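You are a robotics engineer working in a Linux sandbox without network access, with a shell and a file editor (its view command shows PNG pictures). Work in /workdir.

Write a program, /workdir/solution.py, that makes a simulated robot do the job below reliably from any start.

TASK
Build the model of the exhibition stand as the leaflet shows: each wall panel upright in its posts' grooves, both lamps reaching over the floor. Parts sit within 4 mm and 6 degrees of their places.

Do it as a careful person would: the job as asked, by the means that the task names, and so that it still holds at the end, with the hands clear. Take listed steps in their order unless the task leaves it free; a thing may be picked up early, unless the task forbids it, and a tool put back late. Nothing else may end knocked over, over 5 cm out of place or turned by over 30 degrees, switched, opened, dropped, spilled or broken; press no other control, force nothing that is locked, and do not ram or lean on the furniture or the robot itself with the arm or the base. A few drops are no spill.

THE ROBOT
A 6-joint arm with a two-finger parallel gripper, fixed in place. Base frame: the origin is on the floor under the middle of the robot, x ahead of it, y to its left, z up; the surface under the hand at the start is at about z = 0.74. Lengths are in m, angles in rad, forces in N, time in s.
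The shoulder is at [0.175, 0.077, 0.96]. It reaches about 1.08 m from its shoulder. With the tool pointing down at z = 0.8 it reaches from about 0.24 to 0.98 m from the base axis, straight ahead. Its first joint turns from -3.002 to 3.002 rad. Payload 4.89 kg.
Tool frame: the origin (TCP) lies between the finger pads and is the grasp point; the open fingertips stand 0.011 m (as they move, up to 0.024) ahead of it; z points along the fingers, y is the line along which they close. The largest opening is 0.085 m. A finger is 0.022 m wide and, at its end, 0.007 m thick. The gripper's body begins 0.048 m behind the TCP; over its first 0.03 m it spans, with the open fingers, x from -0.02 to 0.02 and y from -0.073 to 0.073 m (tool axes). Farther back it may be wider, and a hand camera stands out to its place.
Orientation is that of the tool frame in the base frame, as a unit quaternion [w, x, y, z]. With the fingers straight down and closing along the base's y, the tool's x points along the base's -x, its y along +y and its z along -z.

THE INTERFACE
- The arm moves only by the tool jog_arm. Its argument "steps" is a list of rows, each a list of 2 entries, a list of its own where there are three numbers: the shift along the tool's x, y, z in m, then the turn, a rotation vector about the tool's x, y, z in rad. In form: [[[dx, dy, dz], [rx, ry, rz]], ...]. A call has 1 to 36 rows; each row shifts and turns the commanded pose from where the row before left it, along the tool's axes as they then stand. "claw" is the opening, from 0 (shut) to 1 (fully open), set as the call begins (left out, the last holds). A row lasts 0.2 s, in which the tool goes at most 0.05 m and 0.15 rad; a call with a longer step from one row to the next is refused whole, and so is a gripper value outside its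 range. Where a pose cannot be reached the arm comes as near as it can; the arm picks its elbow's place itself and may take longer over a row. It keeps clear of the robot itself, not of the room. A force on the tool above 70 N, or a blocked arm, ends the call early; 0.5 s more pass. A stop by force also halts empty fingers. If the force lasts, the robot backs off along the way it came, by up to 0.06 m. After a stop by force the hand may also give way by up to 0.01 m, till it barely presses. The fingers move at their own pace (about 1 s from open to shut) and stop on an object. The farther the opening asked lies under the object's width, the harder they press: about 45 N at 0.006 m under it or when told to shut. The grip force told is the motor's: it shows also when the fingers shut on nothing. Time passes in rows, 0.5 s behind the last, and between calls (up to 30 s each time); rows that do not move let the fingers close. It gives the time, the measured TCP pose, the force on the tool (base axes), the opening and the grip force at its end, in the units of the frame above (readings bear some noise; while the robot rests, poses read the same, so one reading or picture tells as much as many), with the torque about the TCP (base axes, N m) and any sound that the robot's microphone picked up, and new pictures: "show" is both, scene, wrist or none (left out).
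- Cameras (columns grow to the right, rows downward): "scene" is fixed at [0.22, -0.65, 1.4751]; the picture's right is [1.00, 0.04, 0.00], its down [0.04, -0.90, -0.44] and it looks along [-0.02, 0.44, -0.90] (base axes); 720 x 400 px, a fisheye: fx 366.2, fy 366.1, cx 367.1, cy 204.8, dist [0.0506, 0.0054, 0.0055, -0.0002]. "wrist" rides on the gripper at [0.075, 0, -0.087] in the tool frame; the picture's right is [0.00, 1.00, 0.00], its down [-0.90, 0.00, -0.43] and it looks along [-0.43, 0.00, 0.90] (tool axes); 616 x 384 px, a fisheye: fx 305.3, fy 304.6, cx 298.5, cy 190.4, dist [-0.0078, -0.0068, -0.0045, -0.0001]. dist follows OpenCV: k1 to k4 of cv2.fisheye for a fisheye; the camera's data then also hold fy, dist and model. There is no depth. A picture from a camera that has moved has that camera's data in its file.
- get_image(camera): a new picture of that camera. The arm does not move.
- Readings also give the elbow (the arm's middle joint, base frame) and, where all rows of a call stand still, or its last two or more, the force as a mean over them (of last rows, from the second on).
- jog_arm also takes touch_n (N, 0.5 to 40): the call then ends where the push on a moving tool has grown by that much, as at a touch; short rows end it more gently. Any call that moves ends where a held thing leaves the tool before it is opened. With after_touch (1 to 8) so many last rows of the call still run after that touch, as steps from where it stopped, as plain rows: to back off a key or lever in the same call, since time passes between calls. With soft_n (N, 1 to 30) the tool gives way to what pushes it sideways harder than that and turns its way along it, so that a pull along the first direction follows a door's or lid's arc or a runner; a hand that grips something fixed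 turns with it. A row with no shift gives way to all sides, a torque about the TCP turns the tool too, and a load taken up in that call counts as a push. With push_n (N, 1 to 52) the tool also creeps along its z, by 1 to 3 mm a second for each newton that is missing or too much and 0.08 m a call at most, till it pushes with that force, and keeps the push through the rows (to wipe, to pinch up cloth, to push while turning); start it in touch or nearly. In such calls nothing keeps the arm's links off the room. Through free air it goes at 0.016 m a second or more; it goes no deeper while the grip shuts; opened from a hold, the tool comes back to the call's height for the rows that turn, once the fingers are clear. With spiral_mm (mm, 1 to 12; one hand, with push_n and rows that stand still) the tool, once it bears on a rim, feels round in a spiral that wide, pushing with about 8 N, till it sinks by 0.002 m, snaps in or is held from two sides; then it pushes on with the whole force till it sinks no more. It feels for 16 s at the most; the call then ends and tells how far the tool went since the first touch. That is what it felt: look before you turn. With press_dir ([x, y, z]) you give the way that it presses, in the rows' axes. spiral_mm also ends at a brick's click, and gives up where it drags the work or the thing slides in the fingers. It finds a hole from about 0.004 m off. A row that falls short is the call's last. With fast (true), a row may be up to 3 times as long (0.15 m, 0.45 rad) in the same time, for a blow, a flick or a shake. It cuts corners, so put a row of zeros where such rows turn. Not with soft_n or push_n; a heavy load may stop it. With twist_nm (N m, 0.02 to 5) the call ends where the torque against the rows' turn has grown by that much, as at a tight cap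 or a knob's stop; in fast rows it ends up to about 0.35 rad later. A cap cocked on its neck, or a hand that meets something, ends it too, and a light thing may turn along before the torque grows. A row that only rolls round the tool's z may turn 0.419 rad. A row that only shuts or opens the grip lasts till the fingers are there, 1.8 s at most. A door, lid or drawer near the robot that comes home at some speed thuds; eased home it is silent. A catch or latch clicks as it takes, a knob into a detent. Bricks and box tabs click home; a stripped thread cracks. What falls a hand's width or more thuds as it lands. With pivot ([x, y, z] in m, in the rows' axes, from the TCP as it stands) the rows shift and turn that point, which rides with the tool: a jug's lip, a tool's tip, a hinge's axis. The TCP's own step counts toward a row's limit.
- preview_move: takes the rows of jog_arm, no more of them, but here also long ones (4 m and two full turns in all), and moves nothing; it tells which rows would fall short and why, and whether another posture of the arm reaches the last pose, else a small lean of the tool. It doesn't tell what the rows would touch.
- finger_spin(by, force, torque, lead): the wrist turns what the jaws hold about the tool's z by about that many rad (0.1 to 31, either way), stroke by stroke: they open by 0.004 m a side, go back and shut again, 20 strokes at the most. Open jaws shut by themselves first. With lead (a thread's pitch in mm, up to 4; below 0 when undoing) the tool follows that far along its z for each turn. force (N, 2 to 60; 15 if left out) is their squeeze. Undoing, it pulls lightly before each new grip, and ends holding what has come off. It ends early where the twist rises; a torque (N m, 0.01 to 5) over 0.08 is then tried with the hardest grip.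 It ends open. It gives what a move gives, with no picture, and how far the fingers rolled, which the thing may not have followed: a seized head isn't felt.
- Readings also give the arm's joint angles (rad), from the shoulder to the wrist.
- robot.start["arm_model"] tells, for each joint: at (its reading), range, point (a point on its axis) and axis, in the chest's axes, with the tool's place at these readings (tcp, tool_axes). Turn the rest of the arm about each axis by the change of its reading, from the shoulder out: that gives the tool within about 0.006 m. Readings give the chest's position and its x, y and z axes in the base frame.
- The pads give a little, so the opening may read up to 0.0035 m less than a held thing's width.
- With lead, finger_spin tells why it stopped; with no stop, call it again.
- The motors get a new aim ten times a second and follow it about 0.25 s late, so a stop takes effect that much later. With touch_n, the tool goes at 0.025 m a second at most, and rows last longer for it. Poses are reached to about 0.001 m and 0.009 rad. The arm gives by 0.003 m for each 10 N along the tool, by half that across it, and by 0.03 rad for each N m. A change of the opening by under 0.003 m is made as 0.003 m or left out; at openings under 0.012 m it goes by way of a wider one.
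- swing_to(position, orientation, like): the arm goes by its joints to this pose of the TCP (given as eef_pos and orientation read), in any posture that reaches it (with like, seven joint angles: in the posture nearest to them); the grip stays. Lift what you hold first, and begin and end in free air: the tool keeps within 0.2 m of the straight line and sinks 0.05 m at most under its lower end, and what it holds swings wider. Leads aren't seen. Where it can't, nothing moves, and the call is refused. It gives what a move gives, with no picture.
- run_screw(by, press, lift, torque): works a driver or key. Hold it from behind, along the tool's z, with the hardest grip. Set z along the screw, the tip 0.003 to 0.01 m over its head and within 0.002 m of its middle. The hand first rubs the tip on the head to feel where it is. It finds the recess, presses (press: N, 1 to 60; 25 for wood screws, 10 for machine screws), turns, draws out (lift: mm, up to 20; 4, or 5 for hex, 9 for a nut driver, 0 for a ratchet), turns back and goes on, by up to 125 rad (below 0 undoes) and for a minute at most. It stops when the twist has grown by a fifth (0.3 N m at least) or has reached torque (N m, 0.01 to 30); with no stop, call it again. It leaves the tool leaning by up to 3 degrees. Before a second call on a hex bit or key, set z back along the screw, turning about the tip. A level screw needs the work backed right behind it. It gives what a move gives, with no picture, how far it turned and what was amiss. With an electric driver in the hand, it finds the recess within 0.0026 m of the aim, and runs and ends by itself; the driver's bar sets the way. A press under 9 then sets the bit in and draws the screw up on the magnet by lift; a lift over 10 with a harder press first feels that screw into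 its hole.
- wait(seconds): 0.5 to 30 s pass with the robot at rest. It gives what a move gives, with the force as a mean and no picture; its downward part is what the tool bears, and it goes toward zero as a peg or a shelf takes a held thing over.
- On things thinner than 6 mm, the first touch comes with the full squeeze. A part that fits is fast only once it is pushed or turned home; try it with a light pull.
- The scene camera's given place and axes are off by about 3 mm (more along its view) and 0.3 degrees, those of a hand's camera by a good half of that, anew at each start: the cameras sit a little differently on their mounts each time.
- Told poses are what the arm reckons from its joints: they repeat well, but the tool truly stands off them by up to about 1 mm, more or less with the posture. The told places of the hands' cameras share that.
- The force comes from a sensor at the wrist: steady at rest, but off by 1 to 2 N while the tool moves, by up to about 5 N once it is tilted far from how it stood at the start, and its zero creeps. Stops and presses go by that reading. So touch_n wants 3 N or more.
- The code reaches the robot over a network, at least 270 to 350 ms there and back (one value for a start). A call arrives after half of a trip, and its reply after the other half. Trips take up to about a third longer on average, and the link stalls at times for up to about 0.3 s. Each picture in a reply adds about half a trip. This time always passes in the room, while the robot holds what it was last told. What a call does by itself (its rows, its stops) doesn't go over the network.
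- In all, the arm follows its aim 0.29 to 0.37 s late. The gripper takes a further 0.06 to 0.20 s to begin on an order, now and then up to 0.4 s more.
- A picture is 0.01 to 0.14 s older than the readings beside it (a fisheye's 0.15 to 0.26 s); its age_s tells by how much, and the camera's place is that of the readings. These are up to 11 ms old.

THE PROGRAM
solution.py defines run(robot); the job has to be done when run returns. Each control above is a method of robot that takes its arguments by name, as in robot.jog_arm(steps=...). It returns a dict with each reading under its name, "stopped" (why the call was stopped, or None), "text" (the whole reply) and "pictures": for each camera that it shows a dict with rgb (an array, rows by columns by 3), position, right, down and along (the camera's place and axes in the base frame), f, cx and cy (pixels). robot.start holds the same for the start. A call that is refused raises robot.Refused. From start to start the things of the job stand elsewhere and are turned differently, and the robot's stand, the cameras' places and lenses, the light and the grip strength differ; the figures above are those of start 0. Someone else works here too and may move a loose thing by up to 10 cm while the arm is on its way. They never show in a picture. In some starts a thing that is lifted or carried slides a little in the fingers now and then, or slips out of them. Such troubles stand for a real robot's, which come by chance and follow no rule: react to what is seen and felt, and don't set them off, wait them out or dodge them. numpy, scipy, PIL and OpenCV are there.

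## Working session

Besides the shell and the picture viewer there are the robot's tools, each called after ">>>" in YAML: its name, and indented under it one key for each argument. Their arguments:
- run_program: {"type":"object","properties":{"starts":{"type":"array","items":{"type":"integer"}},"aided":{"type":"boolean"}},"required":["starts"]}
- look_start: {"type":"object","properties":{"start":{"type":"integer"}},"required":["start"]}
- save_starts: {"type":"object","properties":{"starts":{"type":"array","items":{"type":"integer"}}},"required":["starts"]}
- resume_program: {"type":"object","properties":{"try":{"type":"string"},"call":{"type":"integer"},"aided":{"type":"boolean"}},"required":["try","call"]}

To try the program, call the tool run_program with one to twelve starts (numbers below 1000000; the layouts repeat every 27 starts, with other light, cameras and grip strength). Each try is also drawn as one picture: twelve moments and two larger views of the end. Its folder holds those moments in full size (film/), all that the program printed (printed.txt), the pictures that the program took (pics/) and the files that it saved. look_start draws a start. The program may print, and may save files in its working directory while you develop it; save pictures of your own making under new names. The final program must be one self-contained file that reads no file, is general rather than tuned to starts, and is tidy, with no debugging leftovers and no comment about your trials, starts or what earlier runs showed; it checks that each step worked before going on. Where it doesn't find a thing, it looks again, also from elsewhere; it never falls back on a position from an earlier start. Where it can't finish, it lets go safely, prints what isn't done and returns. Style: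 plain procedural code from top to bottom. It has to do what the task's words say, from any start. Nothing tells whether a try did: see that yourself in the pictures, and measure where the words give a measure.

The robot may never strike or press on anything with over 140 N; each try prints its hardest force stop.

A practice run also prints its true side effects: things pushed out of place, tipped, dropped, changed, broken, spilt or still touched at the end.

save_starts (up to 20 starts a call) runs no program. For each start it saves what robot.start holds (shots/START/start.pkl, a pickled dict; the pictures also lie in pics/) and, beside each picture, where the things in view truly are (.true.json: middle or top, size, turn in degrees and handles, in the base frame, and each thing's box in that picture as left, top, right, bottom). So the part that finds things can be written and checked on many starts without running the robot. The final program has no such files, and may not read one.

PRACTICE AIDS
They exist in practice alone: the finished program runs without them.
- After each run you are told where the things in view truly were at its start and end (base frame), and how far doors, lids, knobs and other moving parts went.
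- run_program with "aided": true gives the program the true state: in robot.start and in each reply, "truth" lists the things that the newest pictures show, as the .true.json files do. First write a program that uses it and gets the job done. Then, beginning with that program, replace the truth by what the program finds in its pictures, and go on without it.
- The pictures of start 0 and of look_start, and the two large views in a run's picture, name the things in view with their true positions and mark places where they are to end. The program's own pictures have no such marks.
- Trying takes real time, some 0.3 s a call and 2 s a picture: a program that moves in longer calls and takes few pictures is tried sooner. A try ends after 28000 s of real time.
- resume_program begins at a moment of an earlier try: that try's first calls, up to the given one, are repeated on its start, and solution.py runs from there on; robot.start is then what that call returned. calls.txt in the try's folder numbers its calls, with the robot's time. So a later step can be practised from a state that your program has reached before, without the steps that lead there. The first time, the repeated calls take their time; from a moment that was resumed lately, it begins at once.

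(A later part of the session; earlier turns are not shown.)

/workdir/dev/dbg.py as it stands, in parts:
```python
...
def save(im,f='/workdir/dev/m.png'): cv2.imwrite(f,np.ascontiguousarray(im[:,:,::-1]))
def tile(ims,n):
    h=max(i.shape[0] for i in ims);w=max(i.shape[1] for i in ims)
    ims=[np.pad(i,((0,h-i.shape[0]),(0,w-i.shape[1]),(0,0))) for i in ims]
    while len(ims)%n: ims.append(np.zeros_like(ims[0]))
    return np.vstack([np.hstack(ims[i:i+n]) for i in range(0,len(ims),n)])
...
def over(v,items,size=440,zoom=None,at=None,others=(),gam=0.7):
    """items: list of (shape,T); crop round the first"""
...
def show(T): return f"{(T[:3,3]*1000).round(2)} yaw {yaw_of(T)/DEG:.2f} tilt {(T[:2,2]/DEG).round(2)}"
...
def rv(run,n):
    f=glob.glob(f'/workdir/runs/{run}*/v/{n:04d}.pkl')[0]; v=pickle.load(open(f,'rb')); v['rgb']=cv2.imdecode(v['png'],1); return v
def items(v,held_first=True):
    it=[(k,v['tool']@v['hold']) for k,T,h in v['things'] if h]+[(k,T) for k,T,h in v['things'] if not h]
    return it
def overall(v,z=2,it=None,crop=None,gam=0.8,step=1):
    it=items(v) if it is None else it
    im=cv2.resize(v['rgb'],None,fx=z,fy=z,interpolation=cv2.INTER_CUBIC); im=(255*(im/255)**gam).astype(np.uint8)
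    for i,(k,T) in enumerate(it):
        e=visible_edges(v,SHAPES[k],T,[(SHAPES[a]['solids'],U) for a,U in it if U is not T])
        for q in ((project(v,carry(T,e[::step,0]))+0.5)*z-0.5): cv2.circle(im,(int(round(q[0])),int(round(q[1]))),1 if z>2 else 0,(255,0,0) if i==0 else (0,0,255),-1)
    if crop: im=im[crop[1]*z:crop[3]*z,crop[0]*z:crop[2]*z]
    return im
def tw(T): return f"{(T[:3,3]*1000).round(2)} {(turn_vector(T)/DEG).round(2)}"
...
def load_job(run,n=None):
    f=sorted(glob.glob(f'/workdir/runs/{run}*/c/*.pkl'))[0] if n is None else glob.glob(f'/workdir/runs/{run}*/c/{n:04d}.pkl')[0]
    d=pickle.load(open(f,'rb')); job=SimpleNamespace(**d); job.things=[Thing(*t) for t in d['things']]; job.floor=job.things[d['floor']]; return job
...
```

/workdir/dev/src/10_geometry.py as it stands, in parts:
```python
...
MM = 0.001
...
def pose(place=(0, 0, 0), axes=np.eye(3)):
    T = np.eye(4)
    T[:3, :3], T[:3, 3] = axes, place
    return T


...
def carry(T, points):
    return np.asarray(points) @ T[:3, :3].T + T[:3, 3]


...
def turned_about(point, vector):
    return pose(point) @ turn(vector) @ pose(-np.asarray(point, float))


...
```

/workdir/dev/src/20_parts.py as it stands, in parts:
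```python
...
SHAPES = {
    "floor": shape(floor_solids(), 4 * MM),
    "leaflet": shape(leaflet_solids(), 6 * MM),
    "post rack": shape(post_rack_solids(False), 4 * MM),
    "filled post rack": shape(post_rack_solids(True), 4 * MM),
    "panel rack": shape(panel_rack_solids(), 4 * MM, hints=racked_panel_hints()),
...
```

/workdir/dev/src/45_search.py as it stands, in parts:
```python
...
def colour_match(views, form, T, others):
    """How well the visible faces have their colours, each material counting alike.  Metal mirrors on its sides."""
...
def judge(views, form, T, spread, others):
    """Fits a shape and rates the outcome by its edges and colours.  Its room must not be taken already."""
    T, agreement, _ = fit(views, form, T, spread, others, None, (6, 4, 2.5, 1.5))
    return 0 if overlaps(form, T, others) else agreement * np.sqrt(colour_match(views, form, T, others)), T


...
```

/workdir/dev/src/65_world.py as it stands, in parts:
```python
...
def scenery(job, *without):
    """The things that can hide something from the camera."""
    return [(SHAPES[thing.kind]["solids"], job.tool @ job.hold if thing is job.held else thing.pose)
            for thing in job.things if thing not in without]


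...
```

```bash
cd /workdir/runs/023_start245; awk '$1>=92 && $1<=108' jogs.txt | cut -c1-200; echo; awk '$1>=167 && $1<=180' jogs.txt | cut -c1-200; echo;  awk '$1>=286 && $1<=300' jogs.txt | cut -c1-200
```

```text
92 36 {} [0.4149, 0.4518, 0.8569] [0.5, -0.3, 0.0] [-0.02, 0.05, 0.04] 0.0281 
93 1 {} [0.4149, 0.4517, 0.83] [0.5, 0.6, 0.2] [-0.13, 0.06, -0.01] 0.0281 
94 4 {'show': 'wrist'} [0.4149, 0.4517, 0.83] [0.3, 0.2, 0.1] [-0.08, 0.03, 0.01] 0.0281 
95 2 {} [0.4157, 0.4515, 0.8184] [-0.4, -0.3, 0.1] [-0.02, -0.06, 0.02] 0.0281 
96 1 {} [0.4159, 0.4517, 0.8161] [-1.0, -0.5, 6.5] [-0.06, -0.14, 0.0] 0.0281 
97 1 {} [0.4159, 0.4527, 0.8162] [0.5, -1.3, 12.4] [0.17, -0.23, -0.01] 0.0281 
98 1 {} [0.4148, 0.4519, 0.816] [1.2, -2.4, 18.5] [0.18, -0.29, 0.01] 0.0281 
99 1 {} [0.4151, 0.4524, 0.8161] [0.0, -2.9, 20.7] [0.28, -0.22, 0.0] 0.0281 
100 10 {'touch_n': 5} [0.4154, 0.4528, 0.8162] [0.1, -0.1, 1.7] [0.02, 0.02, 0.02] 0.0281 stopped in row 4: the force on the tool changed by as much a
101 1 {} [0.4139, 0.4529, 0.818] [0.5, -0.1, 0.1] [-0.03, 0.05, 0.02] 0.0281 
102 4 {'show': 'wrist'} [0.414, 0.453, 0.8182] [0.5, -0.1, 0.1] [-0.03, 0.06, 0.02] 0.0281 
103 1 {} [0.4162, 0.4517, 0.819] [0.4, -0.1, -0.7] [-0.01, -0.01, 0.02] 0.0281 
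104 1 {} [0.4161, 0.4522, 0.8162] [-0.3, -0.9, 6.9] [-0.08, -0.09, 0.01] 0.0281 
105 1 {} [0.4166, 0.4523, 0.8163] [-0.8, -1.2, 15.4] [-0.19, -0.18, -0.02] 0.0281 
106 1 {} [0.4159, 0.4511, 0.8159] [-1.4, -1.1, 18.9] [-0.11, -0.34, -0.01] 0.0281 
107 1 {} [0.4155, 0.452, 0.8154] [0.0, -3.0, 24.3] [0.14, -0.25, 0.0] 0.0281 
108 10 {'touch_n': 5} [0.4157, 0.4523, 0.8156] [0.2, 0.2, 1.5] [0.01, -0.01, 0.01] 0.0281 stopped in row 4: the force on the tool changed by as much a

167 29 {} [0.6187, 0.5884, 0.8934] [0.4, 0.0, -0.7] [0.01, 0.07, 0.01] 0.0281 
168 11 {'touch_n': 5} [0.6184, 0.588, 0.8536] [-0.1, 0.1, 0.1] [-0.01, -0.03, 0.01] 0.0281 
169 4 {'show': 'wrist'} [0.6184, 0.5881, 0.8537] [0.1, 0.1, 0.2] [-0.01, 0.01, 0.01] 0.0281 
170 2 {} [0.6178, 0.5864, 0.8405] [-0.3, 0.4, 0.3] [-0.05, -0.05, 0.01] 0.0281 
171 1 {} [0.6176, 0.5866, 0.8339] [-0.2, 0.2, -0.2] [-0.03, -0.04, 0.0] 0.0281 
172 1 {} [0.6174, 0.5856, 0.8339] [0.2, 0.1, -0.2] [-0.01, 0.03, 0.01] 0.0281 
173 13 {'touch_n': 5} [0.6174, 0.5856, 0.8334] [0.1, 0.6, 1.0] [-0.06, 0.03, 0.01] 0.0281 stopped in row 5: the force on the tool changed by as much a
174 1 {} [0.6175, 0.5857, 0.8393] [0.5, -0.2, -0.5] [0.03, 0.05, -0.01] 0.0281 
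175 3 {'touch_n': 5} [0.6167, 0.5864, 0.8506] [0.5, 0.7, -0.1] [-0.1, 0.06, 0.0] 0.0281 
176 4 {'show': 'wrist'} [0.6168, 0.5864, 0.8507] [0.5, 0.7, -0.2] [-0.1, 0.07, -0.01] 0.0281 
177 2 {} [0.6176, 0.587, 0.8389] [0.1, -0.1, 0.0] [0.02, 0.01, 0.01] 0.0281 
178 1 {} [0.6177, 0.5871, 0.8331] [0.3, -0.1, 2.1] [-0.04, 0.05, 0.0] 0.0281 
179 1 {} [0.6177, 0.5872, 0.833] [0.3, 0.0, 0.8] [-0.01, 0.02, 0.0] 0.0281 
180 13 {'touch_n': 5} [0.6177, 0.5873, 0.8329] [0.4, -0.1, 0.9] [0.01, 0.02, 0.0] 0.0281 stopped in row 5: the force on the tool changed by as much a

286 36 {} [0.2, 0.6594, 0.8863] [1.0, -0.2, -0.2] [-0.09, 0.03, 0.1] 0.0281 
287 2 {} [0.1998, 0.6601, 0.8321] [1.2, -0.5, -1.2] [0.04, -0.02, 0.12] 0.0281 
288 4 {'show': 'wrist'} [0.1998, 0.66, 0.8321] [1.1, -0.6, -1.4] [0.07, -0.04, 0.12] 0.0281 
289 2 {} [0.2006, 0.6599, 0.8208] [0.7, -0.9, -1.1] [0.06, -0.05, 0.1] 0.0281 
290 1 {} [0.2004, 0.6597, 0.8176] [0.2, -0.1, 3.2] [-0.02, -0.09, 0.02] 0.0281 
291 1 {} [0.2009, 0.6602, 0.8176] [1.3, -0.1, 6.4] [0.02, -0.17, 0.09] 0.0281 
292 1 {} [0.2004, 0.6597, 0.8176] [1.9, 0.6, 6.3] [0.06, -0.23, 0.08] 0.0281 
293 1 {} [0.1995, 0.6583, 0.8176] [2.2, 0.1, 6.8] [0.14, -0.11, 0.07] 0.0281 
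294 8 {'touch_n': 5} [0.1995, 0.6583, 0.8177] [0.7, -0.2, -0.3] [0.04, -0.05, 0.06] 0.0281 stopped in row 4: the force on the tool changed by as much a
295 1 {} [0.1996, 0.6584, 0.8222] [1.1, -0.3, -0.9] [-0.01, -0.02, 0.1] 0.0281 
296 4 {'show': 'wrist'} [0.1996, 0.6585, 0.8223] [0.9, -0.2, -1.1] [0.02, -0.04, 0.07] 0.0281 
297 1 {} [0.2008, 0.6593, 0.8266] [0.6, -0.1, -1.3] [0.03, -0.07, 0.02] 0.0281 
298 1 {} [0.2007, 0.6588, 0.8207] [0.7, -1.1, -1.6] [0.13, -0.06, 0.11] 0.0281 
299 1 {} [0.1996, 0.6589, 0.8207] [0.8, -0.9, -1.3] [0.09, -0.05, 0.1] 0.0281 
300 7 {'touch_n': 5} [0.1996, 0.6591, 0.8173] [1.2, -0.9, -0.1] [0.07, -0.04, 0.14] 0.0281 stopped in row 7: the force on the tool changed by as much a
```

```bash
cd /workdir/dev; cat > t50.py <<'EOF'
from dbg import *
ims=[]
for n in (94,169,176,311):
    v=rv('023_start245',n)
    T=v['tool']@v['hold']
    print(n,tw(v['hold']),[ (t['centre'],t['tilt'],t['yaw']) for t in v['truth'] if 'tower' in t['name']], show(T))
    ims.append(overall(v,z=3,crop=(210,110,390,300),it=[]))
    ims.append(overall(v,z=3,crop=(210,110,390,300),it=items(v)[:1]))
save(tile(ims[::2]+ims[1::2],4))
EOF
OMP_NUM_THREADS=1 python3 t50.py
```

```text
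94 [28.56 -0.   65.47] [ 110.34 -110.34  -29.67] [([0.422, 0.456, 0.792], 179, -149.0)] [421.83 455.89 759.03] yaw -59.35 tilt [ 0.05 -0.04]
169 [-0.34  0.   66.8 ] [  0.  179.8   0. ] [([0.619, 0.588, 0.827], 180, -52.0)] [618.33 588.47 786.9 ] yaw 38.03 tilt [ 0.13 -0.27]
176 [-1.63  0.36 63.96] [  0.01 179.84   0.31] [([0.617, 0.587, 0.823], 180, -52.0)] [617.62 588.01 786.74] yaw 38.07 tilt [-0.03 -0.23]
311 [ 0.46  0.   67.18] [  0. 180.   0.] [([0.619, 0.588, 0.826], 1, -142.0)] [619.02 588.29 786.41] yaw 37.81 tilt [-0.07 -0.15]
```

View /workdir/dev/m.png

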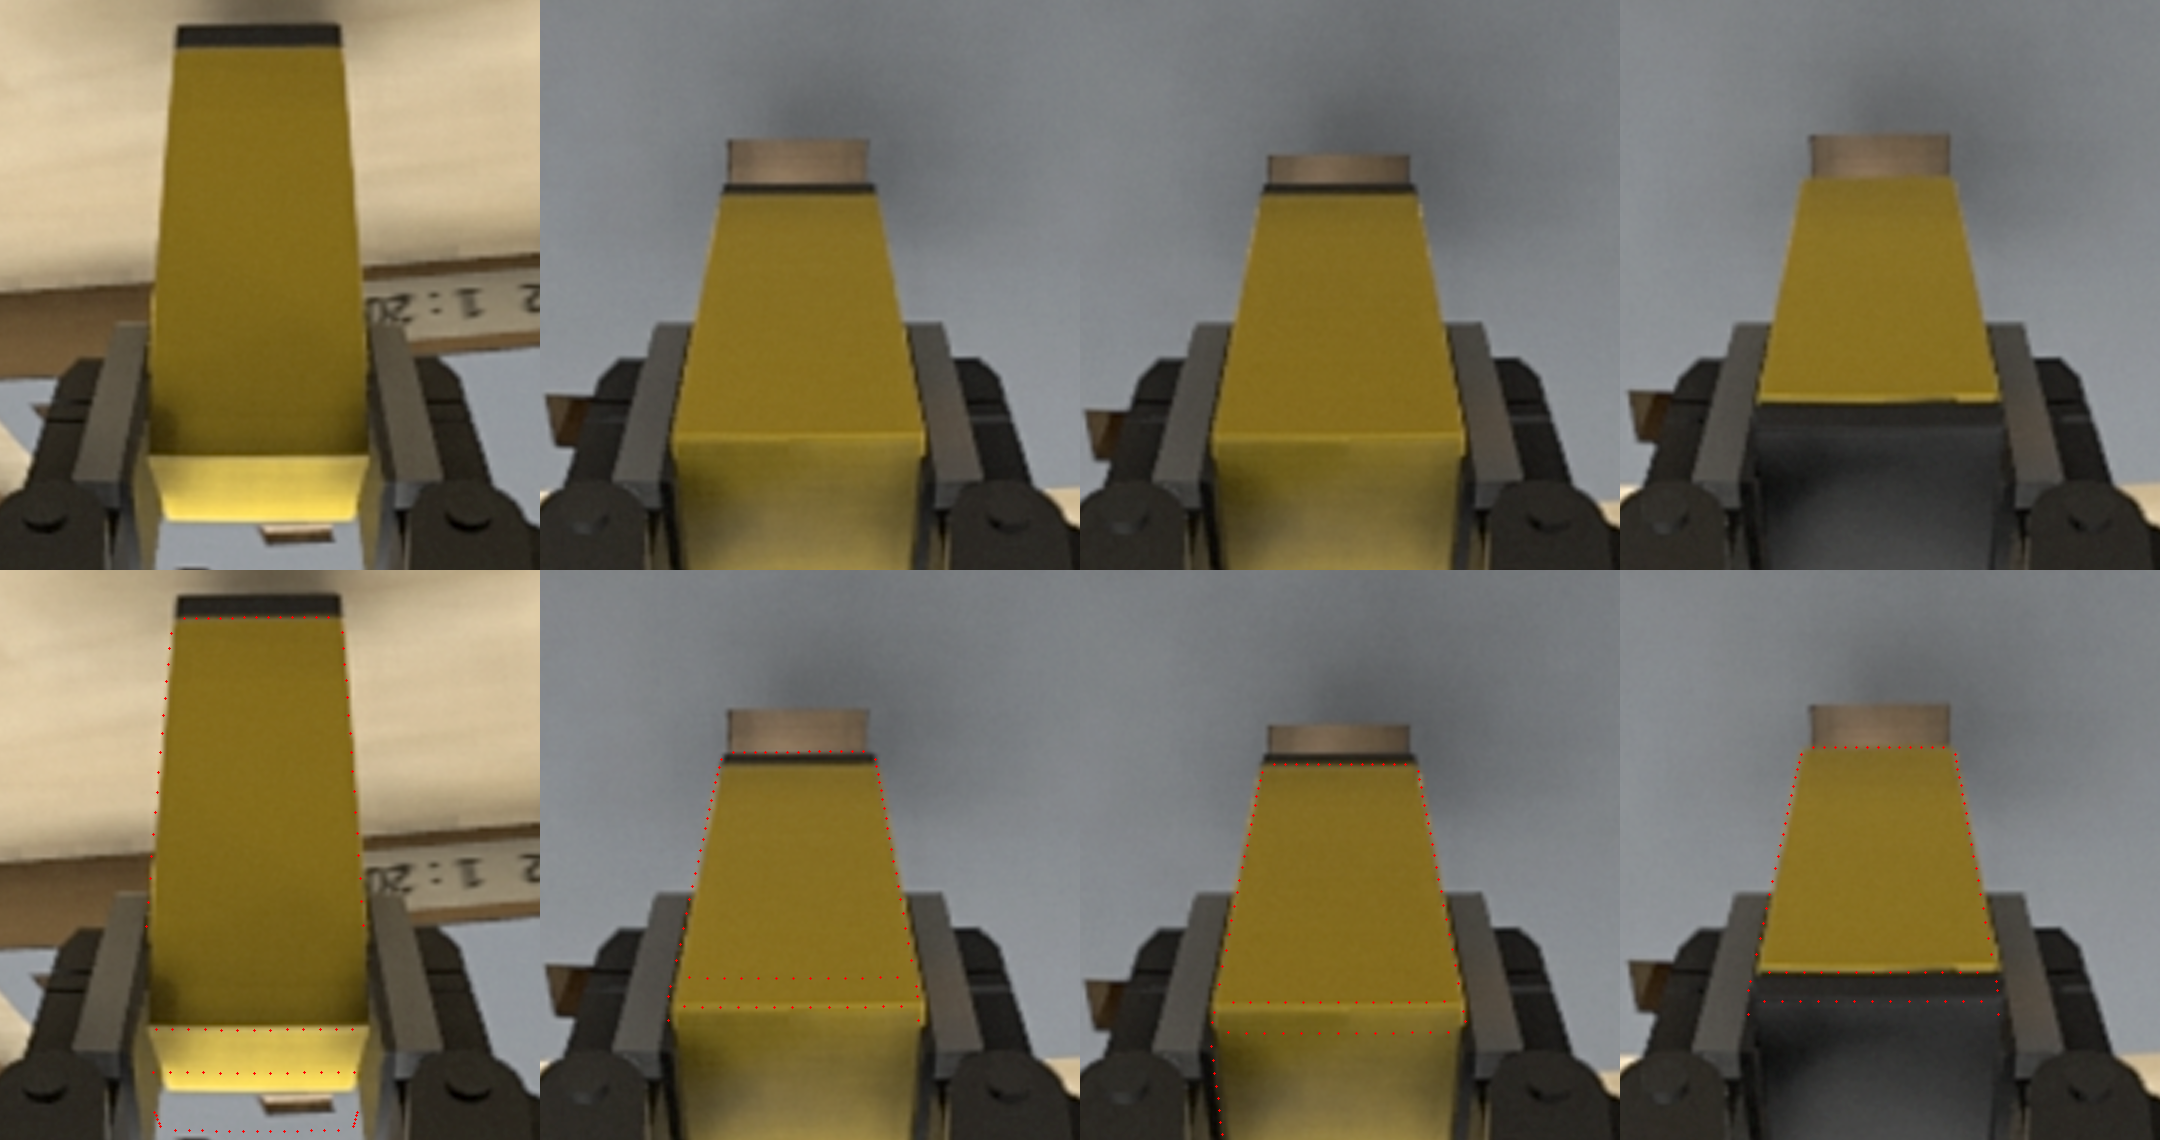

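```bash
cd /workdir/dev; cat src/75_survey.py
```

```text
# ---------------------------------------------------------------- looking round

PANELS = [kind for kind in PARTS if kind.endswith("panel")]
SURE, FAINT = 0.55, 0.33
LOOSE = ["beam", "counter", "tower", "table", "plinth", "lamp", "lamp"]


def look_from(job, goals, count=99):
    """Pictures from the first of these poses to which there is a way."""
    views = []
    for goal in goals:
        if len(views) < count:
            try:
                views.append(snap(job, way_to(job, goal, FULL_OPENING), **({} if job.held else {"claw": 1})))
            except Trouble:
                continue
    return views


def look_at(job, point, distance, count):
    """Pictures of a point from several sides."""
    goals = []
    for side, tilt in ((0, 0.1), (1.2, 0.1), (-1.2, 0.1), (0, 0.55), (0.6, 0.55), (-0.6, 0.55), (0, -0.3), (0, 0.9)):
        T = upright_tool((0, 0, 0), bearing_of(job, point)[1] + side, tilt)
        T = moved(T, point - carry(T @ job.mount, Z * distance))
        if room(job, [T], hand_boxes(FULL_OPENING), obstacles_but(job))[0] > 20 * MM:
            goals.append(T)
    return look_from(job, goals, count)


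def look_over_bench(job, turned=0.0):
    """Two rows of pictures across the bench, on both sides of the floor."""
    radius, bearing = bearing_of(job, job.floor.pose[:3, 3])
    far = np.clip(radius + 0.07, 0.62, 0.79)
    stations = [(radius - 0.17, bearing + side / radius, 1.15) for side in (-0.33, 0, 0.33)]
    stations += [(far, bearing + side / far, 1.09) for side in (0.44, 0.22, 0, -0.22, -0.44)]
    return look_from(job, [upright_tool(polar(job, r, b, z), b + turned) for r, b, z in stations])


def best_in(job, views, kind, centre, radius, without=(), rest=np.eye(4)):
    """The rating and the pose of the best match for a kind of thing on the bench round a centre."""
    if not views:
        return 0, None
    quarters = {"lamp": (0, 1, 2, 3), "floor": (0, 2), "leaflet": (0, 2), "panel rack": (0, 1), "counter": (0, 1)}
    return search(views, SHAPES[kind], rest, np.r_[centre[:2], job.level], radius, scenery(job, *without),
                  quarters.get(kind, (0,)) if rest[2, 2] > 0.9 else (0, 1, 2, 3))


def best_anyhow(job, views, kind, centre, radius, without):
    """Like best_in, but a part may also lie on its side, or on the floor."""
    best = best_in(job, views, kind, centre, radius, without)
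    if best[0] < GOOD and kind in PARTS:
        rests = rests_of(kind)
        for rest in rests[1:] + [moved(rest, Z * FLOOR_TOP * MM) for rest in rests]:
            best = best_of([best, best_in(job, views, kind, centre, radius, without, rest)])
    return best


def find_floor(job):
    """Looks ahead and to both sides till the floor shows."""
    bearing = bearing_of(job, job.tool[:3, 3])[1]
    glide(job, line(job.aim, moved(job.aim, Z * max(1.15 - job.aim[2, 3], 0))), claw=1)
    for side, radius in itertools.product((0, 0.7, -0.7, 1.4, -1.4, 2.1, -2.1), (0.5, 0.62)):
        for view in look_from(job, [upright_tool(polar(job, radius, bearing + side, 1.2), bearing + side, 0.1)]):
            view["gain"] = bench_gain(view["rgb"])
            rating, T = best_in(job, [view], "floor", carry(view["eye"], Z * 0.55), 0.6)
            if rating > 0.55:
                job.floor = Thing("floor", T)
                job.things.append(job.floor)
                return
    raise Trouble("the floor is not to be seen")


def calibration_views(job):
    """Close pictures of the floor with the hand turned and tilted in several ways."""
    middle = job.floor.pose[:3, 3] * (1, 1, 0) + Z * (job.level + 0.23)
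    goals = []
    for side, tilt, back in ((0, 0, 0.05), (0, 0.45, 0.12), (1.57, 0, 0.04), (1.57, -0.5, -0.12),
                             (-1.57, 0, 0.04), (-1.57, -0.5, -0.12), (2.7, 0, 0.04)):
        heading = bearing_of(job, middle)[1] + side
        goals.append(upright_tool(middle - back * turn(Z * heading)[:3, 0], heading, tilt))
    return look_from(job, goals)


def confirm(job, thing, views, *without):
    """Fits a thing where it is believed to be; gives the share of its edges that agree, and its pose.
    A panel leans to either side in its rack, so it is fitted from several leans."""
    form, others, T = SHAPES[thing.kind], scenery(job, thing, *without), thing.pose
    if thing.kind in PANELS and thing.seat is None:
        slot = flat_pose(*carry(T, Z * 0.012), yaw_of(T))
        found = [fit(views, form, slot @ turn(X * lean * DEG) @ pose(-Z * 0.012), (2, 1, 1, 1, 0.3, 1), others, slot,
                     (6, 3, 1.5)) for lean in range(-4, 5)]
        T, agreement, _ = max(found, key=lambda f: f[1] * np.sqrt(colour_match(views, form, f[0], others) + 0.02))
    else:
        T, agreement, _ = fit(views, form, T, (3, 3, 1, 0.7, 0.7, 6), others, None, (10, 6, 3, 1.5))
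    return agreement, T


def note_posts(job, views):
    """Notes the posts' rack with the posts in its holes; gives how well they show."""
    rating, rack = best_in(job, views, "filled post rack", job.floor.pose[:3, 3], 0.65)
    if not rating:
        return 0
    posts = [Thing("post", rack @ seat(x, y, 4)) for x, y in POST_RACK_HOLES]
    job.things += [Thing("post rack", rack), *posts]
    return np.mean([confirm(job, post, views)[0] for post in posts])


def note_panels(job, views):
    """Notes the panels' rack with the panels in the slots where their colours show; gives how well they show."""
    rating, rack = best_in(job, views, "panel rack", job.floor.pose[:3, 3], 0.65)
    if not rating:
        return 0
    panels = [Thing("white panel", rack @ seat(0, y, 4)) for y in PANEL_RACK_SLOTS]
    job.things += [Thing("panel rack", rack), *panels]
    match = {(panel, kind): colour_match(views, SHAPES[kind], panel.pose, scenery(job, panel))
             for panel in panels for kind in PANELS}
    order = max(itertools.permutations(PANELS), key=lambda kinds: sum(match[pair] for pair in zip(panels, kinds)))
    for panel, kind in zip(panels, order):
        panel.kind = kind
    agreements = []
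    for panel in panels:
        agreement, panel.pose = confirm(job, panel, views)
        agreements.append(agreement)
    return np.mean(agreements)


def note(job, views, kind, least):
    """Adds a thing of this kind to what is known, if the views show one well enough."""
    known = list(job.things)
    if kind.endswith("rack"):
        shown = (note_posts if kind == "post rack" else note_panels)(job, views) > least + 0.2
    else:
        rating, T = best_in(job, views, kind, job.floor.pose[:3, 3], 0.65)
        job.things.append(Thing(kind, T))
        shown = rating > least + 0.12 * (kind == "leaflet")
    if not shown:
        job.things = known
    return shown


def map_bench(job, views):
    """Notes where the bench is: where the views show a colour as warm as round the floor, or a thing stands."""
    grid = square_grid(job.floor.pose[:3, 3], 4 * MM, 160)
    total, count = 0, 1e-6
    for view in views:
        pixels, distance = project(view, grid), np.linalg.norm(grid - view["eye"][:3, 3], axis=-1)
        shown = sample(depth_map(view, scenery(job)), pixels / 2, cv2.INTER_NEAREST) > distance
        total, count = total + shown[..., None] * sample(view["rgb"], pixels) * job.gain, count + shown
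    light, red, blue = np.moveaxis(tones(total / count[..., None]), -1, 0)
    near = (np.linalg.norm(grid - job.floor.pose[:3, 3], axis=-1) < 0.22) & (count > 0.5)
    bench = (red - blue > np.median((red - blue)[near]) - 0.07) & (light > np.median(light[near]) - 0.3)
    for thing in job.things:
        footprint = (carry(thing.pose, SHAPES[thing.kind]["corners"]) - grid[0, 0])[:, :2] / (4 * MM)
        bench = cv2.fillConvexPoly(np.uint8(bench), cv2.convexHull(np.int32(footprint.round())), 1)
    bench = cv2.erode(np.uint8(binary_fill_holes(cv2.medianBlur(bench, 7))), np.ones((7, 7)), borderValue=0)
    job.bench = SimpleNamespace(mask=bench, corner=grid[0, 0], spots=grid[::3, ::3][bench[::3, ::3] > 0])


def on_bench(job, kind, poses):
    """For each pose, whether such a thing would stand wholly on the bench."""
    corners = np.array([carry(T, SHAPES[kind]["corners"]) for T in poses])
    return sample(job.bench.mask, (corners - job.bench.corner)[..., :2] / (4 * MM), cv2.INTER_NEAREST).all(1)


def missing(job):
    kinds = ["leaflet", "post rack", "panel rack"] + LOOSE
    for thing in job.things:
        if thing.kind in kinds:
            kinds.remove(thing.kind)
    return kinds


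def note_missing(job, views):
    """Searches the views for all that has not been found yet, then further views taken with the hand turned."""
    for turned, least in ((0, 0.33), (1.2, 0.29), (-1.2, 0.24)):
        more = look_over_bench(job, turned) if turned and missing(job) else []
        for kind in missing(job):
            note(job, views + more, kind, least)


def survey(job):
    """Finds the floor, sets the camera's mount right on it, and notes all else on the bench."""
    find_floor(job)
    views = look_over_bench(job)
    if not views:
        raise Trouble("the arm does not get over the bench")
    job.gain = np.median([bench_gain(view["rgb"]) for view in views], axis=0)
    for view in views:
        view["gain"] = job.gain
    rating, T = best_in(job, views, "floor", job.floor.pose[:3, 3], 0.15, [job.floor])
    if rating > 0.4:
        set_floor(job, T)
    floor, correction = calibrate(views + calibration_views(job), job.floor.pose)
    job.mount, job.level = job.mount @ correction, floor[2, 3]
    set_floor(job, floor)
    note_missing(job, views)
    map_bench(job, views)


def find_again(job, thing):
    """Looks for a thing from several sides: at its place, near that place, then all over the bench."""
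    thing.doubtful = True
    gone = [thing] + [part for part in job.things if thing is job.floor and part.seat is not None]
    middle = carry(thing.pose, SHAPES[thing.kind]["corners"].mean(0))
    views = look_at(job, middle, 0.35, 3)
    agreement, T = confirm(job, thing, views, *gone) if views else (0, None)
    if agreement < SURE:
        rating, found = best_anyhow(job, views, thing.kind, middle, 0.15, gone)
        if max(rating, agreement) < FAINT:
            views = look_over_bench(job, job.chance.uniform(-1, 1))
            rating, found = best_anyhow(job, views, thing.kind, job.floor.pose[:3, 3], 0.65, gone)
        if max(rating, agreement) < FAINT:
            raise Trouble(f"the {thing.kind} is not to be seen")
        if rating > max(0.85 * agreement, FAINT):
            T, thing.seat = found, None
    thing.pose, thing.doubtful = T, False
    set_floor(job, job.floor.pose)
```

```bash
cd /workdir/dev; cat src/40_fit.py src/45_search.py
```

```text
# ---------------------------------------------------------------- fitting shapes to edges

def slopes(view):
    """The picture's colour gradients along its columns and rows."""
    if "slopes" not in view:
        smooth = cv2.GaussianBlur(view["rgb"].astype(np.float32), (0, 0), 0.7)
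        view["slopes"] = [cv2.Sobel(smooth, -1, dx, 1 - dx, scale=1 / 8) for dx in (1, 0)]
    return view["slopes"]


def in_picture(view, pixels, border=6):
    size = np.array(view["rgb"].shape[1::-1])
    off_axis = np.linalg.norm((pixels - view["centre"]) / view["focal"], axis=-1)
    return ((pixels > border) & (pixels < size - 1 - border)).all(-1) & (off_axis < 0.98)


def first_hits(view, directions, others):
    """Distances along rays from the camera to the fingers or to other things, given as (solids, pose)."""
    nearest = np.full(len(directions), np.inf)
    for solids, T in [(finger_solids(view["opening"]), view["tool"]), *others]:
        eye = carry(inverse(T), view["eye"][:3, 3])
        nearest = np.minimum(nearest, distances_to(solids, eye, directions @ T[:3, :3]))
    return nearest


def visible_edges(view, form, T, others):
    """The rows of the shape's edges that this view should show."""
    edges = form["edges"]
    sight = carry(inverse(T), view["eye"][:3, 3]) - edges[:, 0]
    facing = np.einsum("nk,njk->nj", unit(sight), edges[:, 2:]) > 0
    rounded = (edges[:, 2] * edges[:, 3]).sum(1) > 0.8
    across = np.abs((unit(sight) * edges[:, 1]).sum(1)) < 0.985
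    edges = edges[np.where(rounded, facing[:, 0] ^ facing[:, 1], facing.any(1)) & across]
    edges = edges[in_picture(view, project(view, carry(T, edges[:, 0])))]
    sight = carry(T, edges[:, 0]) - view["eye"][:3, 3]
    hits = first_hits(view, unit(sight), [(form["solids"], T), *others])
    return edges[hits > np.linalg.norm(sight, axis=1)]


def edge_offsets(view, edges, T, reach):
    """For edge points: their places, how many pixels a shift moves them across the edge,
    how many pixels off the picture's edge lies, and how strong that is."""
    points, tangents = carry(T, edges[:, 0]), edges[:, 1] @ T[:3, :3].T
    outward = unit(np.cross(points - view["eye"][:3, 3], tangents))
    pixels, ahead, aside = project(view, np.array([points, points + 1e-5 * tangents, points + 1e-5 * outward]))
    normals = unit(ahead - pixels)[:, ::-1] * (1, -1)
    leverage = outward * (((aside - pixels) * normals).sum(1) / 1e-5)[:, None]
    steps = np.arange(-reach - 0.5, reach + 0.6, 0.5)
    probes = pixels[:, None] + steps[:, None] * normals[:, None]
    slope = sum(sample(image, probes, cv2.INTER_CUBIC) * normals[:, None, k, None]
                for k, image in enumerate(slopes(view)))
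    strength = np.linalg.norm(slope, axis=2)
    before, here, after = strength[:, :-2], strength[:, 1:-1], strength[:, 2:]
    merit = np.where((here >= before) & (here > after), np.sqrt(here), 0) * np.exp(-(steps[1:-1] / reach) ** 2)
    best = np.arange(len(edges)), merit.argmax(1)
    bend = np.minimum(before[best] - 2 * here[best] + after[best], -1e-6)
    offsets = steps[1:-1][best[1]] + np.clip(0.25 * (before[best] - after[best]) / bend, -0.25, 0.25)
    return points, leverage, offsets, np.where(merit[best] > 0, here[best], 0)


def twist_rows(points, leverage, frame):
    """How the offsets change with a small shift and turn in this frame."""
    return np.c_[leverage @ frame[:3, :3], np.cross(points - frame[:3, 3], leverage) @ frame[:3, :3]]


def twisted(frame, twist):
    return frame @ pose(twist[:3]) @ turn(twist[3:]) @ inverse(frame)


def robust_step(rows, offsets, strength, spread, so_far, reach):
    """A least squares step that heeds the prior spread and disregards stray edges."""
    trust = np.clip((strength - 2) / 6, 0, 1) / 0.6 ** 2
    step = np.zeros(len(spread))
    for scale in np.geomspace(reach / 2, max(reach / 6, 0.35), 6):
        weights = trust / (1 + ((offsets - rows @ step) / scale) ** 2) ** 1.5
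        normal = rows.T @ (rows * weights[:, None]) + np.diag(spread ** -2.0)
        step = np.linalg.solve(normal, rows.T @ (weights * offsets) - so_far / spread ** 2)
    return step, np.linalg.inv(normal)


def fit(views, form, T, spread, others=(), frame=None, reaches=(4, 2.5, 1.5)):
    """Moves a shape onto its edges in the views.  The spread tells how far it may shift (mm) and turn
    (degrees) in the frame.  Gives the pose, the share of its edges that agree, and their number."""
    frame = pose(T[:3, 3]) if frame is None else frame
    spread = np.multiply(spread, [MM] * 3 + [DEG] * 3) + 1e-6
    twist, first = np.zeros(6), T
    for reach in reaches:
        found = [edge_offsets(view, visible_edges(view, form, T, others), T, reach) for view in views]
        points, leverage, offsets, strength = map(np.concatenate, zip(*found))
        rows = twist_rows(points, leverage, moved(frame, frame[:3, :3] @ twist[:3]))
        step, _ = robust_step(rows, offsets, strength, spread, twist, reach)
        twist += step
        T = twisted(frame, twist) @ first
    agree = (np.abs(offsets - rows @ step) < 0.7) & (strength > 4)
    return T, agree.sum() / (len(agree) + 5), agree.sum()


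# ---------------------------------------------------------------- searching by colour

# How each material looks from above, and how much darker it is on a side.
PALETTE = {"slate": (115, 123, 130), "board": (152, 129, 95), "black": (82, 84, 83), "metal": (232, 232, 225),
           "white": (240, 241, 238), "cork": (200, 170, 129), "yellow": (225, 192, 66), "green": (76, 130, 121),
           "teal": (82, 157, 151), "jade": (78, 146, 138), "orange": (215, 130, 68), "purple": (125, 98, 165),
           "paper": (165, 165, 155), "hole": (52, 46, 38)}
SHADE = np.array([0.6, 0.565, 0.49])
BENCH = (193, 179, 144)
GOOD = 0.5


def tones(rgb):
    """Brightness and two hues, as logarithms."""
    red, green, blue = np.moveaxis(np.log(np.asarray(rgb, np.float32) + 15), -1, 0)
    return np.stack([(red + green + blue) / 3, red - green, blue - green], axis=-1)


def bench_gain(rgb):
    """The gains that give the bench, which is the largest bright area, its usual colour."""
    pixels = rgb.reshape(-1, 3).astype(float)
    low, high = np.percentile(pixels.sum(1), (75, 95))
    return BENCH / np.median(pixels[(pixels.sum(1) >= low) & (pixels.sum(1) <= high)] + 1e-6, axis=0)


def likeness(view, colour, from_above):
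    """A picture of how well each pixel matches a material, from 0 to 1."""
    if "tones" not in view:
        view["tones"] = tones(cv2.GaussianBlur(view["rgb"], (0, 0), 0.6) * view["gain"])
    wanted = tones(np.minimum(np.multiply(PALETTE[colour], 1 if from_above else SHADE), 255 * view["gain"]))
    leeway = 0.04 + 0.2 * np.abs(wanted - tones(BENCH))
    leeway[0] = 0.2 if from_above else 0.33
    return np.exp(-0.5 * (((view["tones"] - wanted) / leeway) ** 2).sum(-1)).astype(np.float32)


def colour_match(views, form, T, others):
    """How well the visible faces have their colours, each material counting alike.  Metal mirrors on its sides."""
    faces, colours = form["faces"][:400], form["colours"][:400]
    points, normals = carry(T, faces[:, 0]), faces[:, 1] @ T[:3, :3].T
    kinds = np.char.add(colours.astype(str), np.where(normals[:, 2] > 0.4, " top", " side"))
    scores = {kind: [] for kind in kinds}
    for view in views:
        sight, pixels = points - view["eye"][:3, 3], project(view, points)
        shown = in_picture(view, pixels) & ((unit(sight) * normals).sum(1) < -0.25)
        shown &= first_hits(view, unit(sight), [(form["solids"], T), *others]) > np.linalg.norm(sight, axis=1)
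        patch = {"rgb": sample(view["rgb"], pixels)[None], "gain": view["gain"]}
        patch["tones"] = tones(patch["rgb"] * view["gain"])
        for kind in set(kinds[shown]) - {"metal side"}:
            match = likeness(patch, kind.split()[0], kind.endswith("top"))[0]
            scores[kind] += match[shown & (kinds == kind)].tolist()
    weights = np.sqrt([len(values) for values in scores.values()])
    return weights @ [np.mean(values or 0) for values in scores.values()] / (weights.sum() + 1)


def depth_map(view, others):
    """Distances to the fingers and to known things, for every second pixel."""
    rows, columns = view["rgb"].shape[:2]
    pixels = np.stack(np.meshgrid(np.arange(0, columns, 2), np.arange(0, rows, 2)), axis=-1)
    depth = first_hits(view, rays(view, pixels).reshape(-1, 3), others).reshape(pixels.shape[:2])
    depth[~in_picture(view, pixels)] = 0
    return cv2.erode(np.minimum(depth, 9).astype(np.float32), np.ones((2, 2)))


def colour_layer(views, depths, grid, colour, from_above):
    """How well the views agree that a material lies at each point of a grid."""
    total, count = 0, 0.6
    for view, depth in zip(views, depths):
        pixels = project(view, grid)
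        distance = np.linalg.norm(grid - view["eye"][:3, 3], axis=-1)
        weight = (sample(depth, pixels / 2, cv2.INTER_NEAREST) > distance - 4 * MM) * np.minimum(0.45 / distance, 1.5)
        total, count = total + weight * sample(likeness(view, colour, from_above), pixels), count + weight
    return (total / count).astype(np.float32)


def square_grid(centre, cell, cells):
    ticks = np.arange(-cells, cells + 1) * cell
    return np.stack(np.meshgrid(centre[0] + ticks, centre[1] + ticks, centre[2]), axis=-1)[:, :, 0]


def stencils(solids, rest, cell, cells):
    """Solids from straight above: for each material and height, a filter that answers to its outline."""
    eye = carry(inverse(rest), Z * 100)
    directions = unit(carry(inverse(rest), square_grid((0, 0, 0), cell / 2, 2 * cells).reshape(-1, 3)) - eye)
    heights = np.array([100 - distances_to([body], eye, directions, 0) for body in solids])
    colours = np.array([body["colour"] or "" for body in solids])[heights.argmax(0)]
    heights = heights.max(0)
    levels = np.round((heights.max() - heights) / max(heights.max() / 6, 4 * MM))
    covered = (heights > -1) & (colours != "")
    for colour, level in sorted(set(zip(colours[covered], levels[covered]))):
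        mask = covered & (colours == colour) & (levels == level)
        whole, part = (cv2.pyrDown(m.reshape(4 * cells + 1, -1).astype(np.float32))
                       for m in (covered & (colours == colour) & (np.abs(levels - level) < 1.5), mask))
        outline = (whole - 0.85 * cv2.GaussianBlur(whole, (0, 0), 2.5)) * np.clip(
            cv2.GaussianBlur(part, (0, 0), 2.5) / (cv2.GaussianBlur(whole, (0, 0), 2.5) + 1e-4), 0, 1)
        yield colour, heights[mask].mean(), outline / (outline[outline > 0].sum() + 1) ** 0.6


def likely_poses(views, depths, form, rest, centre, radius, count):
    """Places and turns, within a square round the centre, where the shape's upper faces match the views."""
    corners = carry(rest, form["corners"])
    cell = np.clip(np.ptp(corners, axis=0)[:2].min() / 9, 2.5 * MM, 6 * MM)
    reach = np.linalg.norm(corners[:, :2], axis=1).max()
    rim, inner = int(reach / cell) + 6, int(radius / cell)
    layers = [(colour_layer(views, depths, square_grid(centre + Z * height, cell, inner + rim), colour, top), stencil)
              for solids, top in form["hints"] for colour, height, stencil in stencils(solids, rest, cell, rim)]
    best, best_yaw = np.full((2, 2 * inner + 1, 2 * inner + 1), -9, np.float32)
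    for yaw in np.linspace(0, 360, int(3 * reach / cell) + 8, endpoint=False):
        spin = cv2.getRotationMatrix2D((rim, rim), -yaw, 1)
        score = sum(cv2.matchTemplate(layer, cv2.warpAffine(stencil, spin, stencil.shape), cv2.TM_CCORR)
                    for layer, stencil in layers)
        best_yaw[score > best] = yaw * DEG
        best = np.maximum(best, score)
    rows, columns = np.nonzero((best == cv2.dilate(best, np.ones((7, 7)))) & (best > 0.25 * best.max()))
    order = np.argsort(-best[rows, columns])[:count]
    return [flat_pose(centre[0] + (x - inner) * cell, centre[1] + (y - inner) * cell, centre[2], best_yaw[y, x]) @ rest
            for y, x in zip(rows[order], columns[order])]


def overlaps(form, T, others):
    middles = [body["corners"].mean(0) for body in form["solids"]]
    return any(inside(solids, carry(inverse(U) @ T, middles)).any() for solids, U in others)


def judge(views, form, T, spread, others):
    """Fits a shape and rates the outcome by its edges and colours.  Its room must not be taken already."""
    T, agreement, _ = fit(views, form, T, spread, others, None, (6, 4, 2.5, 1.5))
    return 0 if overlaps(form, T, others) else agreement * np.sqrt(colour_match(views, form, T, others)), T


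def best_of(rated):
    return max(rated, key=lambda pair: pair[0], default=(0, None))


def search(views, form, rest, centre, radius, others, quarters):
    """The rating and the pose of the best match for a shape that rests on the level of the centre.
    Guesses are tried in their quarter turns till one is good; a weak best is fitted again from all round it."""
    def best_turned(T, shift=(0, 0, 0)):
        middle = carry(T, form["corners"].mean(0))
        return best_of(judge(views, form, moved(turned_about(middle, Z * k * np.pi / 2) @ T, shift),
                             (8, 8, 1, 0.1, 0.1, 20), others) for k in quarters)

    depths = [depth_map(view, others) for view in views]
    guesses = [T for T in likely_poses(views, depths, form, rest, centre, radius, 40) if not overlaps(form, T, others)]
    guesses[2:] = sorted(guesses[2:], key=lambda T: -colour_match(views, form, T, others))
    best = best_of(map(best_turned, guesses[:2]))
    for guess in guesses[2:2 + 24 // len(quarters)]:
        if best[0] < GOOD:
            best = best_of([best, best_turned(guess)])
    step = np.clip(np.linalg.norm(form["high"] - form["low"]) / 25, 3 * MM, 10 * MM)
    for way in (X, -X, Y, -Y, X + Y, -X - Y, X - Y, Y - X):
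        if 0 < best[0] < GOOD:
            best = best_of([best, best_turned(best[1], step * way)])
    return best
```

```bash
cd /workdir/runs/023_start245; grep "^\[84\]\|^\[279\]" log.txt | cut -c1-150; cd /workdir/dev; cat > t51.py <<'EOF'
from dbg import *
V=[rv('023_start245',n) for n in (82,83,84,87)]
job=load_job('023_start245',84)
tow=[t for t in job.things if t.kind=='tower'][0]
print(show(tow.pose),[ (t['centre'],t['tilt'],t['yaw']) for t in V[0]['truth'] if 'tower' in t['name']])
form=SHAPES['tower']; mid=carry(tow.pose,Z*0.038); others=scenery(job,tow)
for k in (0,2):
  for s in (-6,0,6):
    T=turned_about(mid,Z*k*np.pi/2)@tow.pose@pose(Z*s*MM)
    r,T=judge(V[:3],form,T,(8,8,1,.1,.1,20),others); print(k,s,round(r,2),show(T@pose(Z*.038)),round(colour_match(V[:3],form,T,others),2))
ims=[over(v,[(form,tow.pose)],size=440,zoom=4) for v in V]
save(tile(ims,4))
EOF
OMP_NUM_THREADS=1 python3 t51.py
```

```text
[84]   confirm tower 3 0.24 [ 1.75 -2.97 -5.39] [ 0.97  1.74 -0.16]
[84]   best tower 0.11 [617.4 583.1 747.4] yaw -53.5 tilt [0. 0.]
[84]   best tower 0.16 [793.2 755.7 751.9] yaw 130.2 tilt [-43.7 -37. ]
[84]   best tower 0.1 [750.4 744.5 765. ] yaw 49.7 tilt [ 0. -0.]
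[84]   best tower 0.34 [702.1 599.7 780.1] yaw 88.2 tilt [-57.3   1.8]
[84] ===== ['tower'] held None doubt [] 483 s
[279]   confirm tower 3 0.17 [ 0.75 -0.19 -4.87] [0.14 1.36 2.69]
[279]   best tower 0.1 [494.1 697.  737.1] yaw -3.5 tilt [ 0. -0.]
[279]   best tower 0.13 [794.9 756.6 753.5] yaw 130.0 tilt [-43.9 -36.9]
[279]   best tower 0.09 [627.8 596.3 767.4] yaw 3.0 tilt [-0.  0.]
[279]   best tower 0.43 [644.5 672.8 780.9] yaw -177.3 tilt [  2.7 -57.2]
[279] ===== ['tower'] held None doubt [] 916 s
[702.07 599.7  780.1 ] yaw 88.25 tilt [-57.27   1.75] [([0.67, 0.601, 0.782], 90, 35.0)]
0 -6 0.28 [669.7  600.74 780.09] yaw 87.99 tilt [-57.26   2.01] 0.19
0 0 0.33 [664.07 600.88 780.14] yaw 88.27 tilt [-57.27   1.73] 0.22
0 6 0.32 [664.07 600.88 780.13] yaw 88.26 tilt [-57.27   1.74] 0.22
2 -6 0.23 [663.65 600.87 780.21] yaw -92.34 tilt [57.25 -2.33] 0.2
2 0 0.44 [669.41 600.79 779.99] yaw -91.46 tilt [57.28 -1.46] 0.25
2 6 0.44 [669.41 600.8  779.98] yaw -91.44 tilt [57.28 -1.44] 0.25
```

View /workdir/dev/m.png

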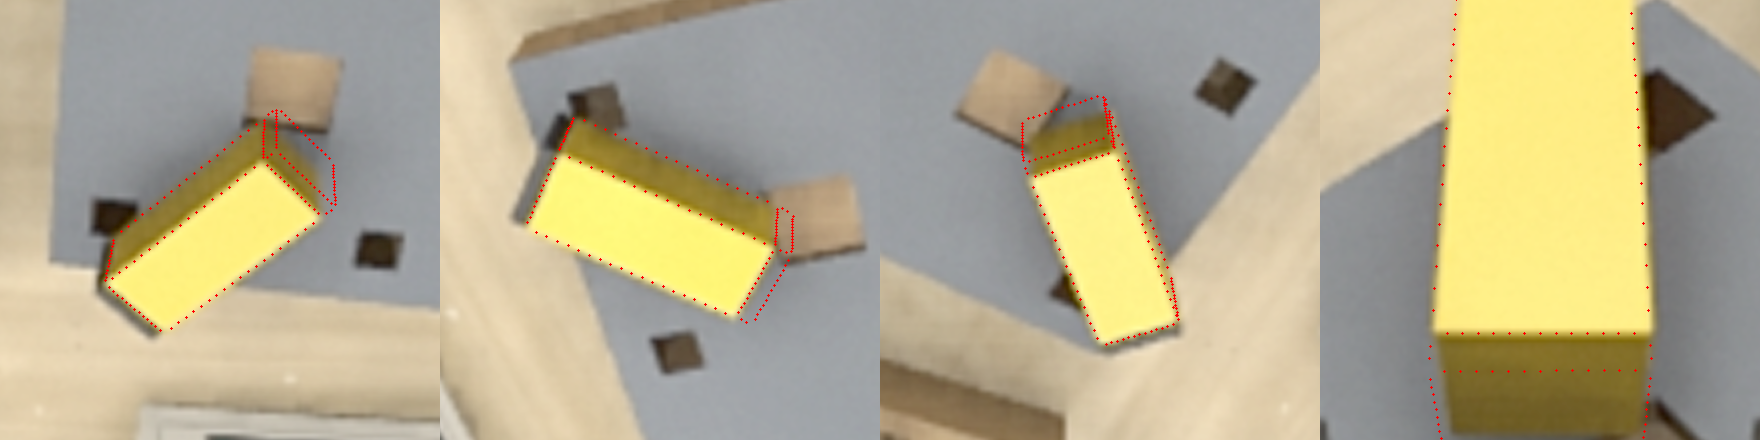

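```bash
cd /workdir/runs/023_start245; awk '$1>=374 && $1<=380' jogs.txt | cut -c1-200; sed -n '230,262p' log.txt | grep -v "steer\|best" | cut -c1-150; cd /workdir/dev; cat > t50.py <<'EOF'
from dbg import *
ims=[]
for n in (360,377,380,393):
    v=rv('023_start245',n)
    T=v['tool']@v['hold']
    tr=min([t for t in v['truth'] if 'post' in t['name']],key=lambda t:np.linalg.norm(np.array(t['centre'])-T[:3,3]-Z*.077))
    print(n,tw(v['hold']),tr['centre'],tr['tilt'],tr['yaw'], show(T@pose(Z*.077)))
    ims.append(overall(v,z=3,crop=(220,0,380,330),it=[]))
    ims.append(overall(v,z=3,crop=(220,0,380,330),it=items(v)[:1],step=2))
save(tile(ims[::2]+ims[1::2],4))
EOF
OMP_NUM_THREADS=1 python3 t50.py
```

```text
374 5 {} [0.8086, 0.4851, 0.9224] [0.1, -1.1, -0.2] [0.12, 0.01, 0.01] 0.0161 
375 21 {} [0.5932, 0.7125, 0.9704] [-0.1, 0.2, 0.9] [-0.06, 0.0, -0.01] 0.0161 
376 11 {'touch_n': 5} [0.5935, 0.7128, 0.9426] [0.3, -0.1, 1.5] [0.05, -0.04, 0.0] 0.0161 stopped in row 10: the force on the tool changed by as much 
377 4 {'show': 'wrist'} [0.5935, 0.7128, 0.9426] [-0.1, -0.2, 1.1] [0.03, -0.02, 0.01] 0.0161 
378 4 {} [0.5852, 0.7279, 0.9399] [-1.3, -0.4, 22.4] [0.05, -0.01, 0.01] 0.0164 
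379 24 {} [0.8116, 0.4873, 0.9388] [-0.8, -0.3, 22.1] [-0.09, -0.1, 0.01] 0.0164 
380 4 {'show': 'wrist'} [0.8112, 0.4868, 0.9386] [-0.4, -0.8, 22.2] [-0.04, -0.06, 0.03] 0.0169 
[374]   took 16.1 [-0.   -1.07  0.99] [-0.18  0.    0.  ]
[377]   hold 0.47 [3.39 0.73 5.14] [ 0.5   2.5  -0.08]
[377]   floor True 0.95 [ 0.48  0.23 -0.12] [-0.02 -0.04  0.09]
[378]   TROUBLE in do_next the arm did not arrive: it fell short
[378] ===== ['post'] held post doubt [] 1223 s
[378]   SET_DOWN post [808.6 483.8 742. ] yaw -44.4 tilt [0.2 0.3]
[380]   hold 0.22 [-5.07 -0.2  -4.05] [ 0.11  3.21 -0.04]
[386]   POKE post False [-2.24  0.17 26.84] [0.15 0.66 0.06] [-0.2, -0.2, 1.6]
[388]   hold 0.51 [ 1.62 -0.08 -0.63] [-0.29 -4.07  0.1 ]
[391]   POKE post False [-0.21 -0.2  26.52] [ 0.04 -0.02 -0.08] [0.8, -0.5, 1.2]
[393]   hold 0.53 [-0.51  0.05 -0.28] [0.03 1.36 0.  ]
[396]   POKE post False [ 0.39 -0.07 27.21] [ 0.04 -0.11 -0.11] [0.7, 0.1, 1.0]
[398]   hold 0.51 [ 0.12 -0.06 -0.09] [-0.1  -0.31  0.03]
[404]   POKE post False [-0.09 -0.1  27.27] [ 0.55 -0.1  -0.13] [0.9, -0.3, 0.8]
[406]   hold 0.52 [ 0.29 -0.02  0.49] [-0.01 -1.11 -0.01]
[409]   POKE post False [ 0.53 -0.65 26.23] [ 0.01 -0.17  0.04] [0.5, 0.1, 1.4]
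[411]   hold 0.54 [-0.78  0.03 -0.44] [ 0.11 -0.15 -0.03]
[416]   POKE post False [ 1.53  1.64 27.03] [-0.27 -0.71 -0.15] [0.6, -0.4, 1.0]
[418]   hold 0.53 [0.19 0.04 0.71] [-0.02  3.11  0.01]
[421]   POKE post False [-0.41 -0.5  26.77] [-0.22 -0.02 -0.05] [0.2, -0.3, 1.1]
[423]   hold 0.56 [ 0.27 -0.01 -0.29] [-0.15 -0.03  0.03]
[429]   POKE post False [ 0.16  0.13 26.69] [-0.21 -0.49 -0.02] [0.6, 0.1, 1.0]
[433]   confirm post 1 0.31 [1.7  0.02 0.09] [-0.03 -1.33  1.64]
[433] ===== ['post'] held None doubt ['post'] 1330 s
[436]   confirm post 3 0.2 [-0.58 -1.08  0.01] [ 0.04 -1.46  1.73]
360 [ 25.3   -0.   142.21] [ 122.04 -122.04  -10.69] [0.516, 0.813, 0.866] 1 -52.0 [515.37 812.27 863.75] yaw -51.69 tilt [-0.2   0.01]
377 [ 25.54  -0.   141.78] [ 121.95 -121.95  -10.86] [0.594, 0.713, 0.845] 1 -52.0 [593.43 713.19 875.54] yaw -52.01 tilt [-0.   -0.38]
380 [ 35.09  -0.54 145.66] [ 120.76 -120.84  -13.95] [0.817, 0.48, 0.847] 7 -45.0 [810.3  485.35 865.77] yaw -44.58 tilt [-0.99  0.3 ]
393 [ 29.77  -0.35 141.14] [ 121.19 -121.19  -12.88] [0.806, 0.482, 0.855] 5 -44.0 [808.39 484.3  854.26] yaw -44.51 tilt [0.21 0.38]
```

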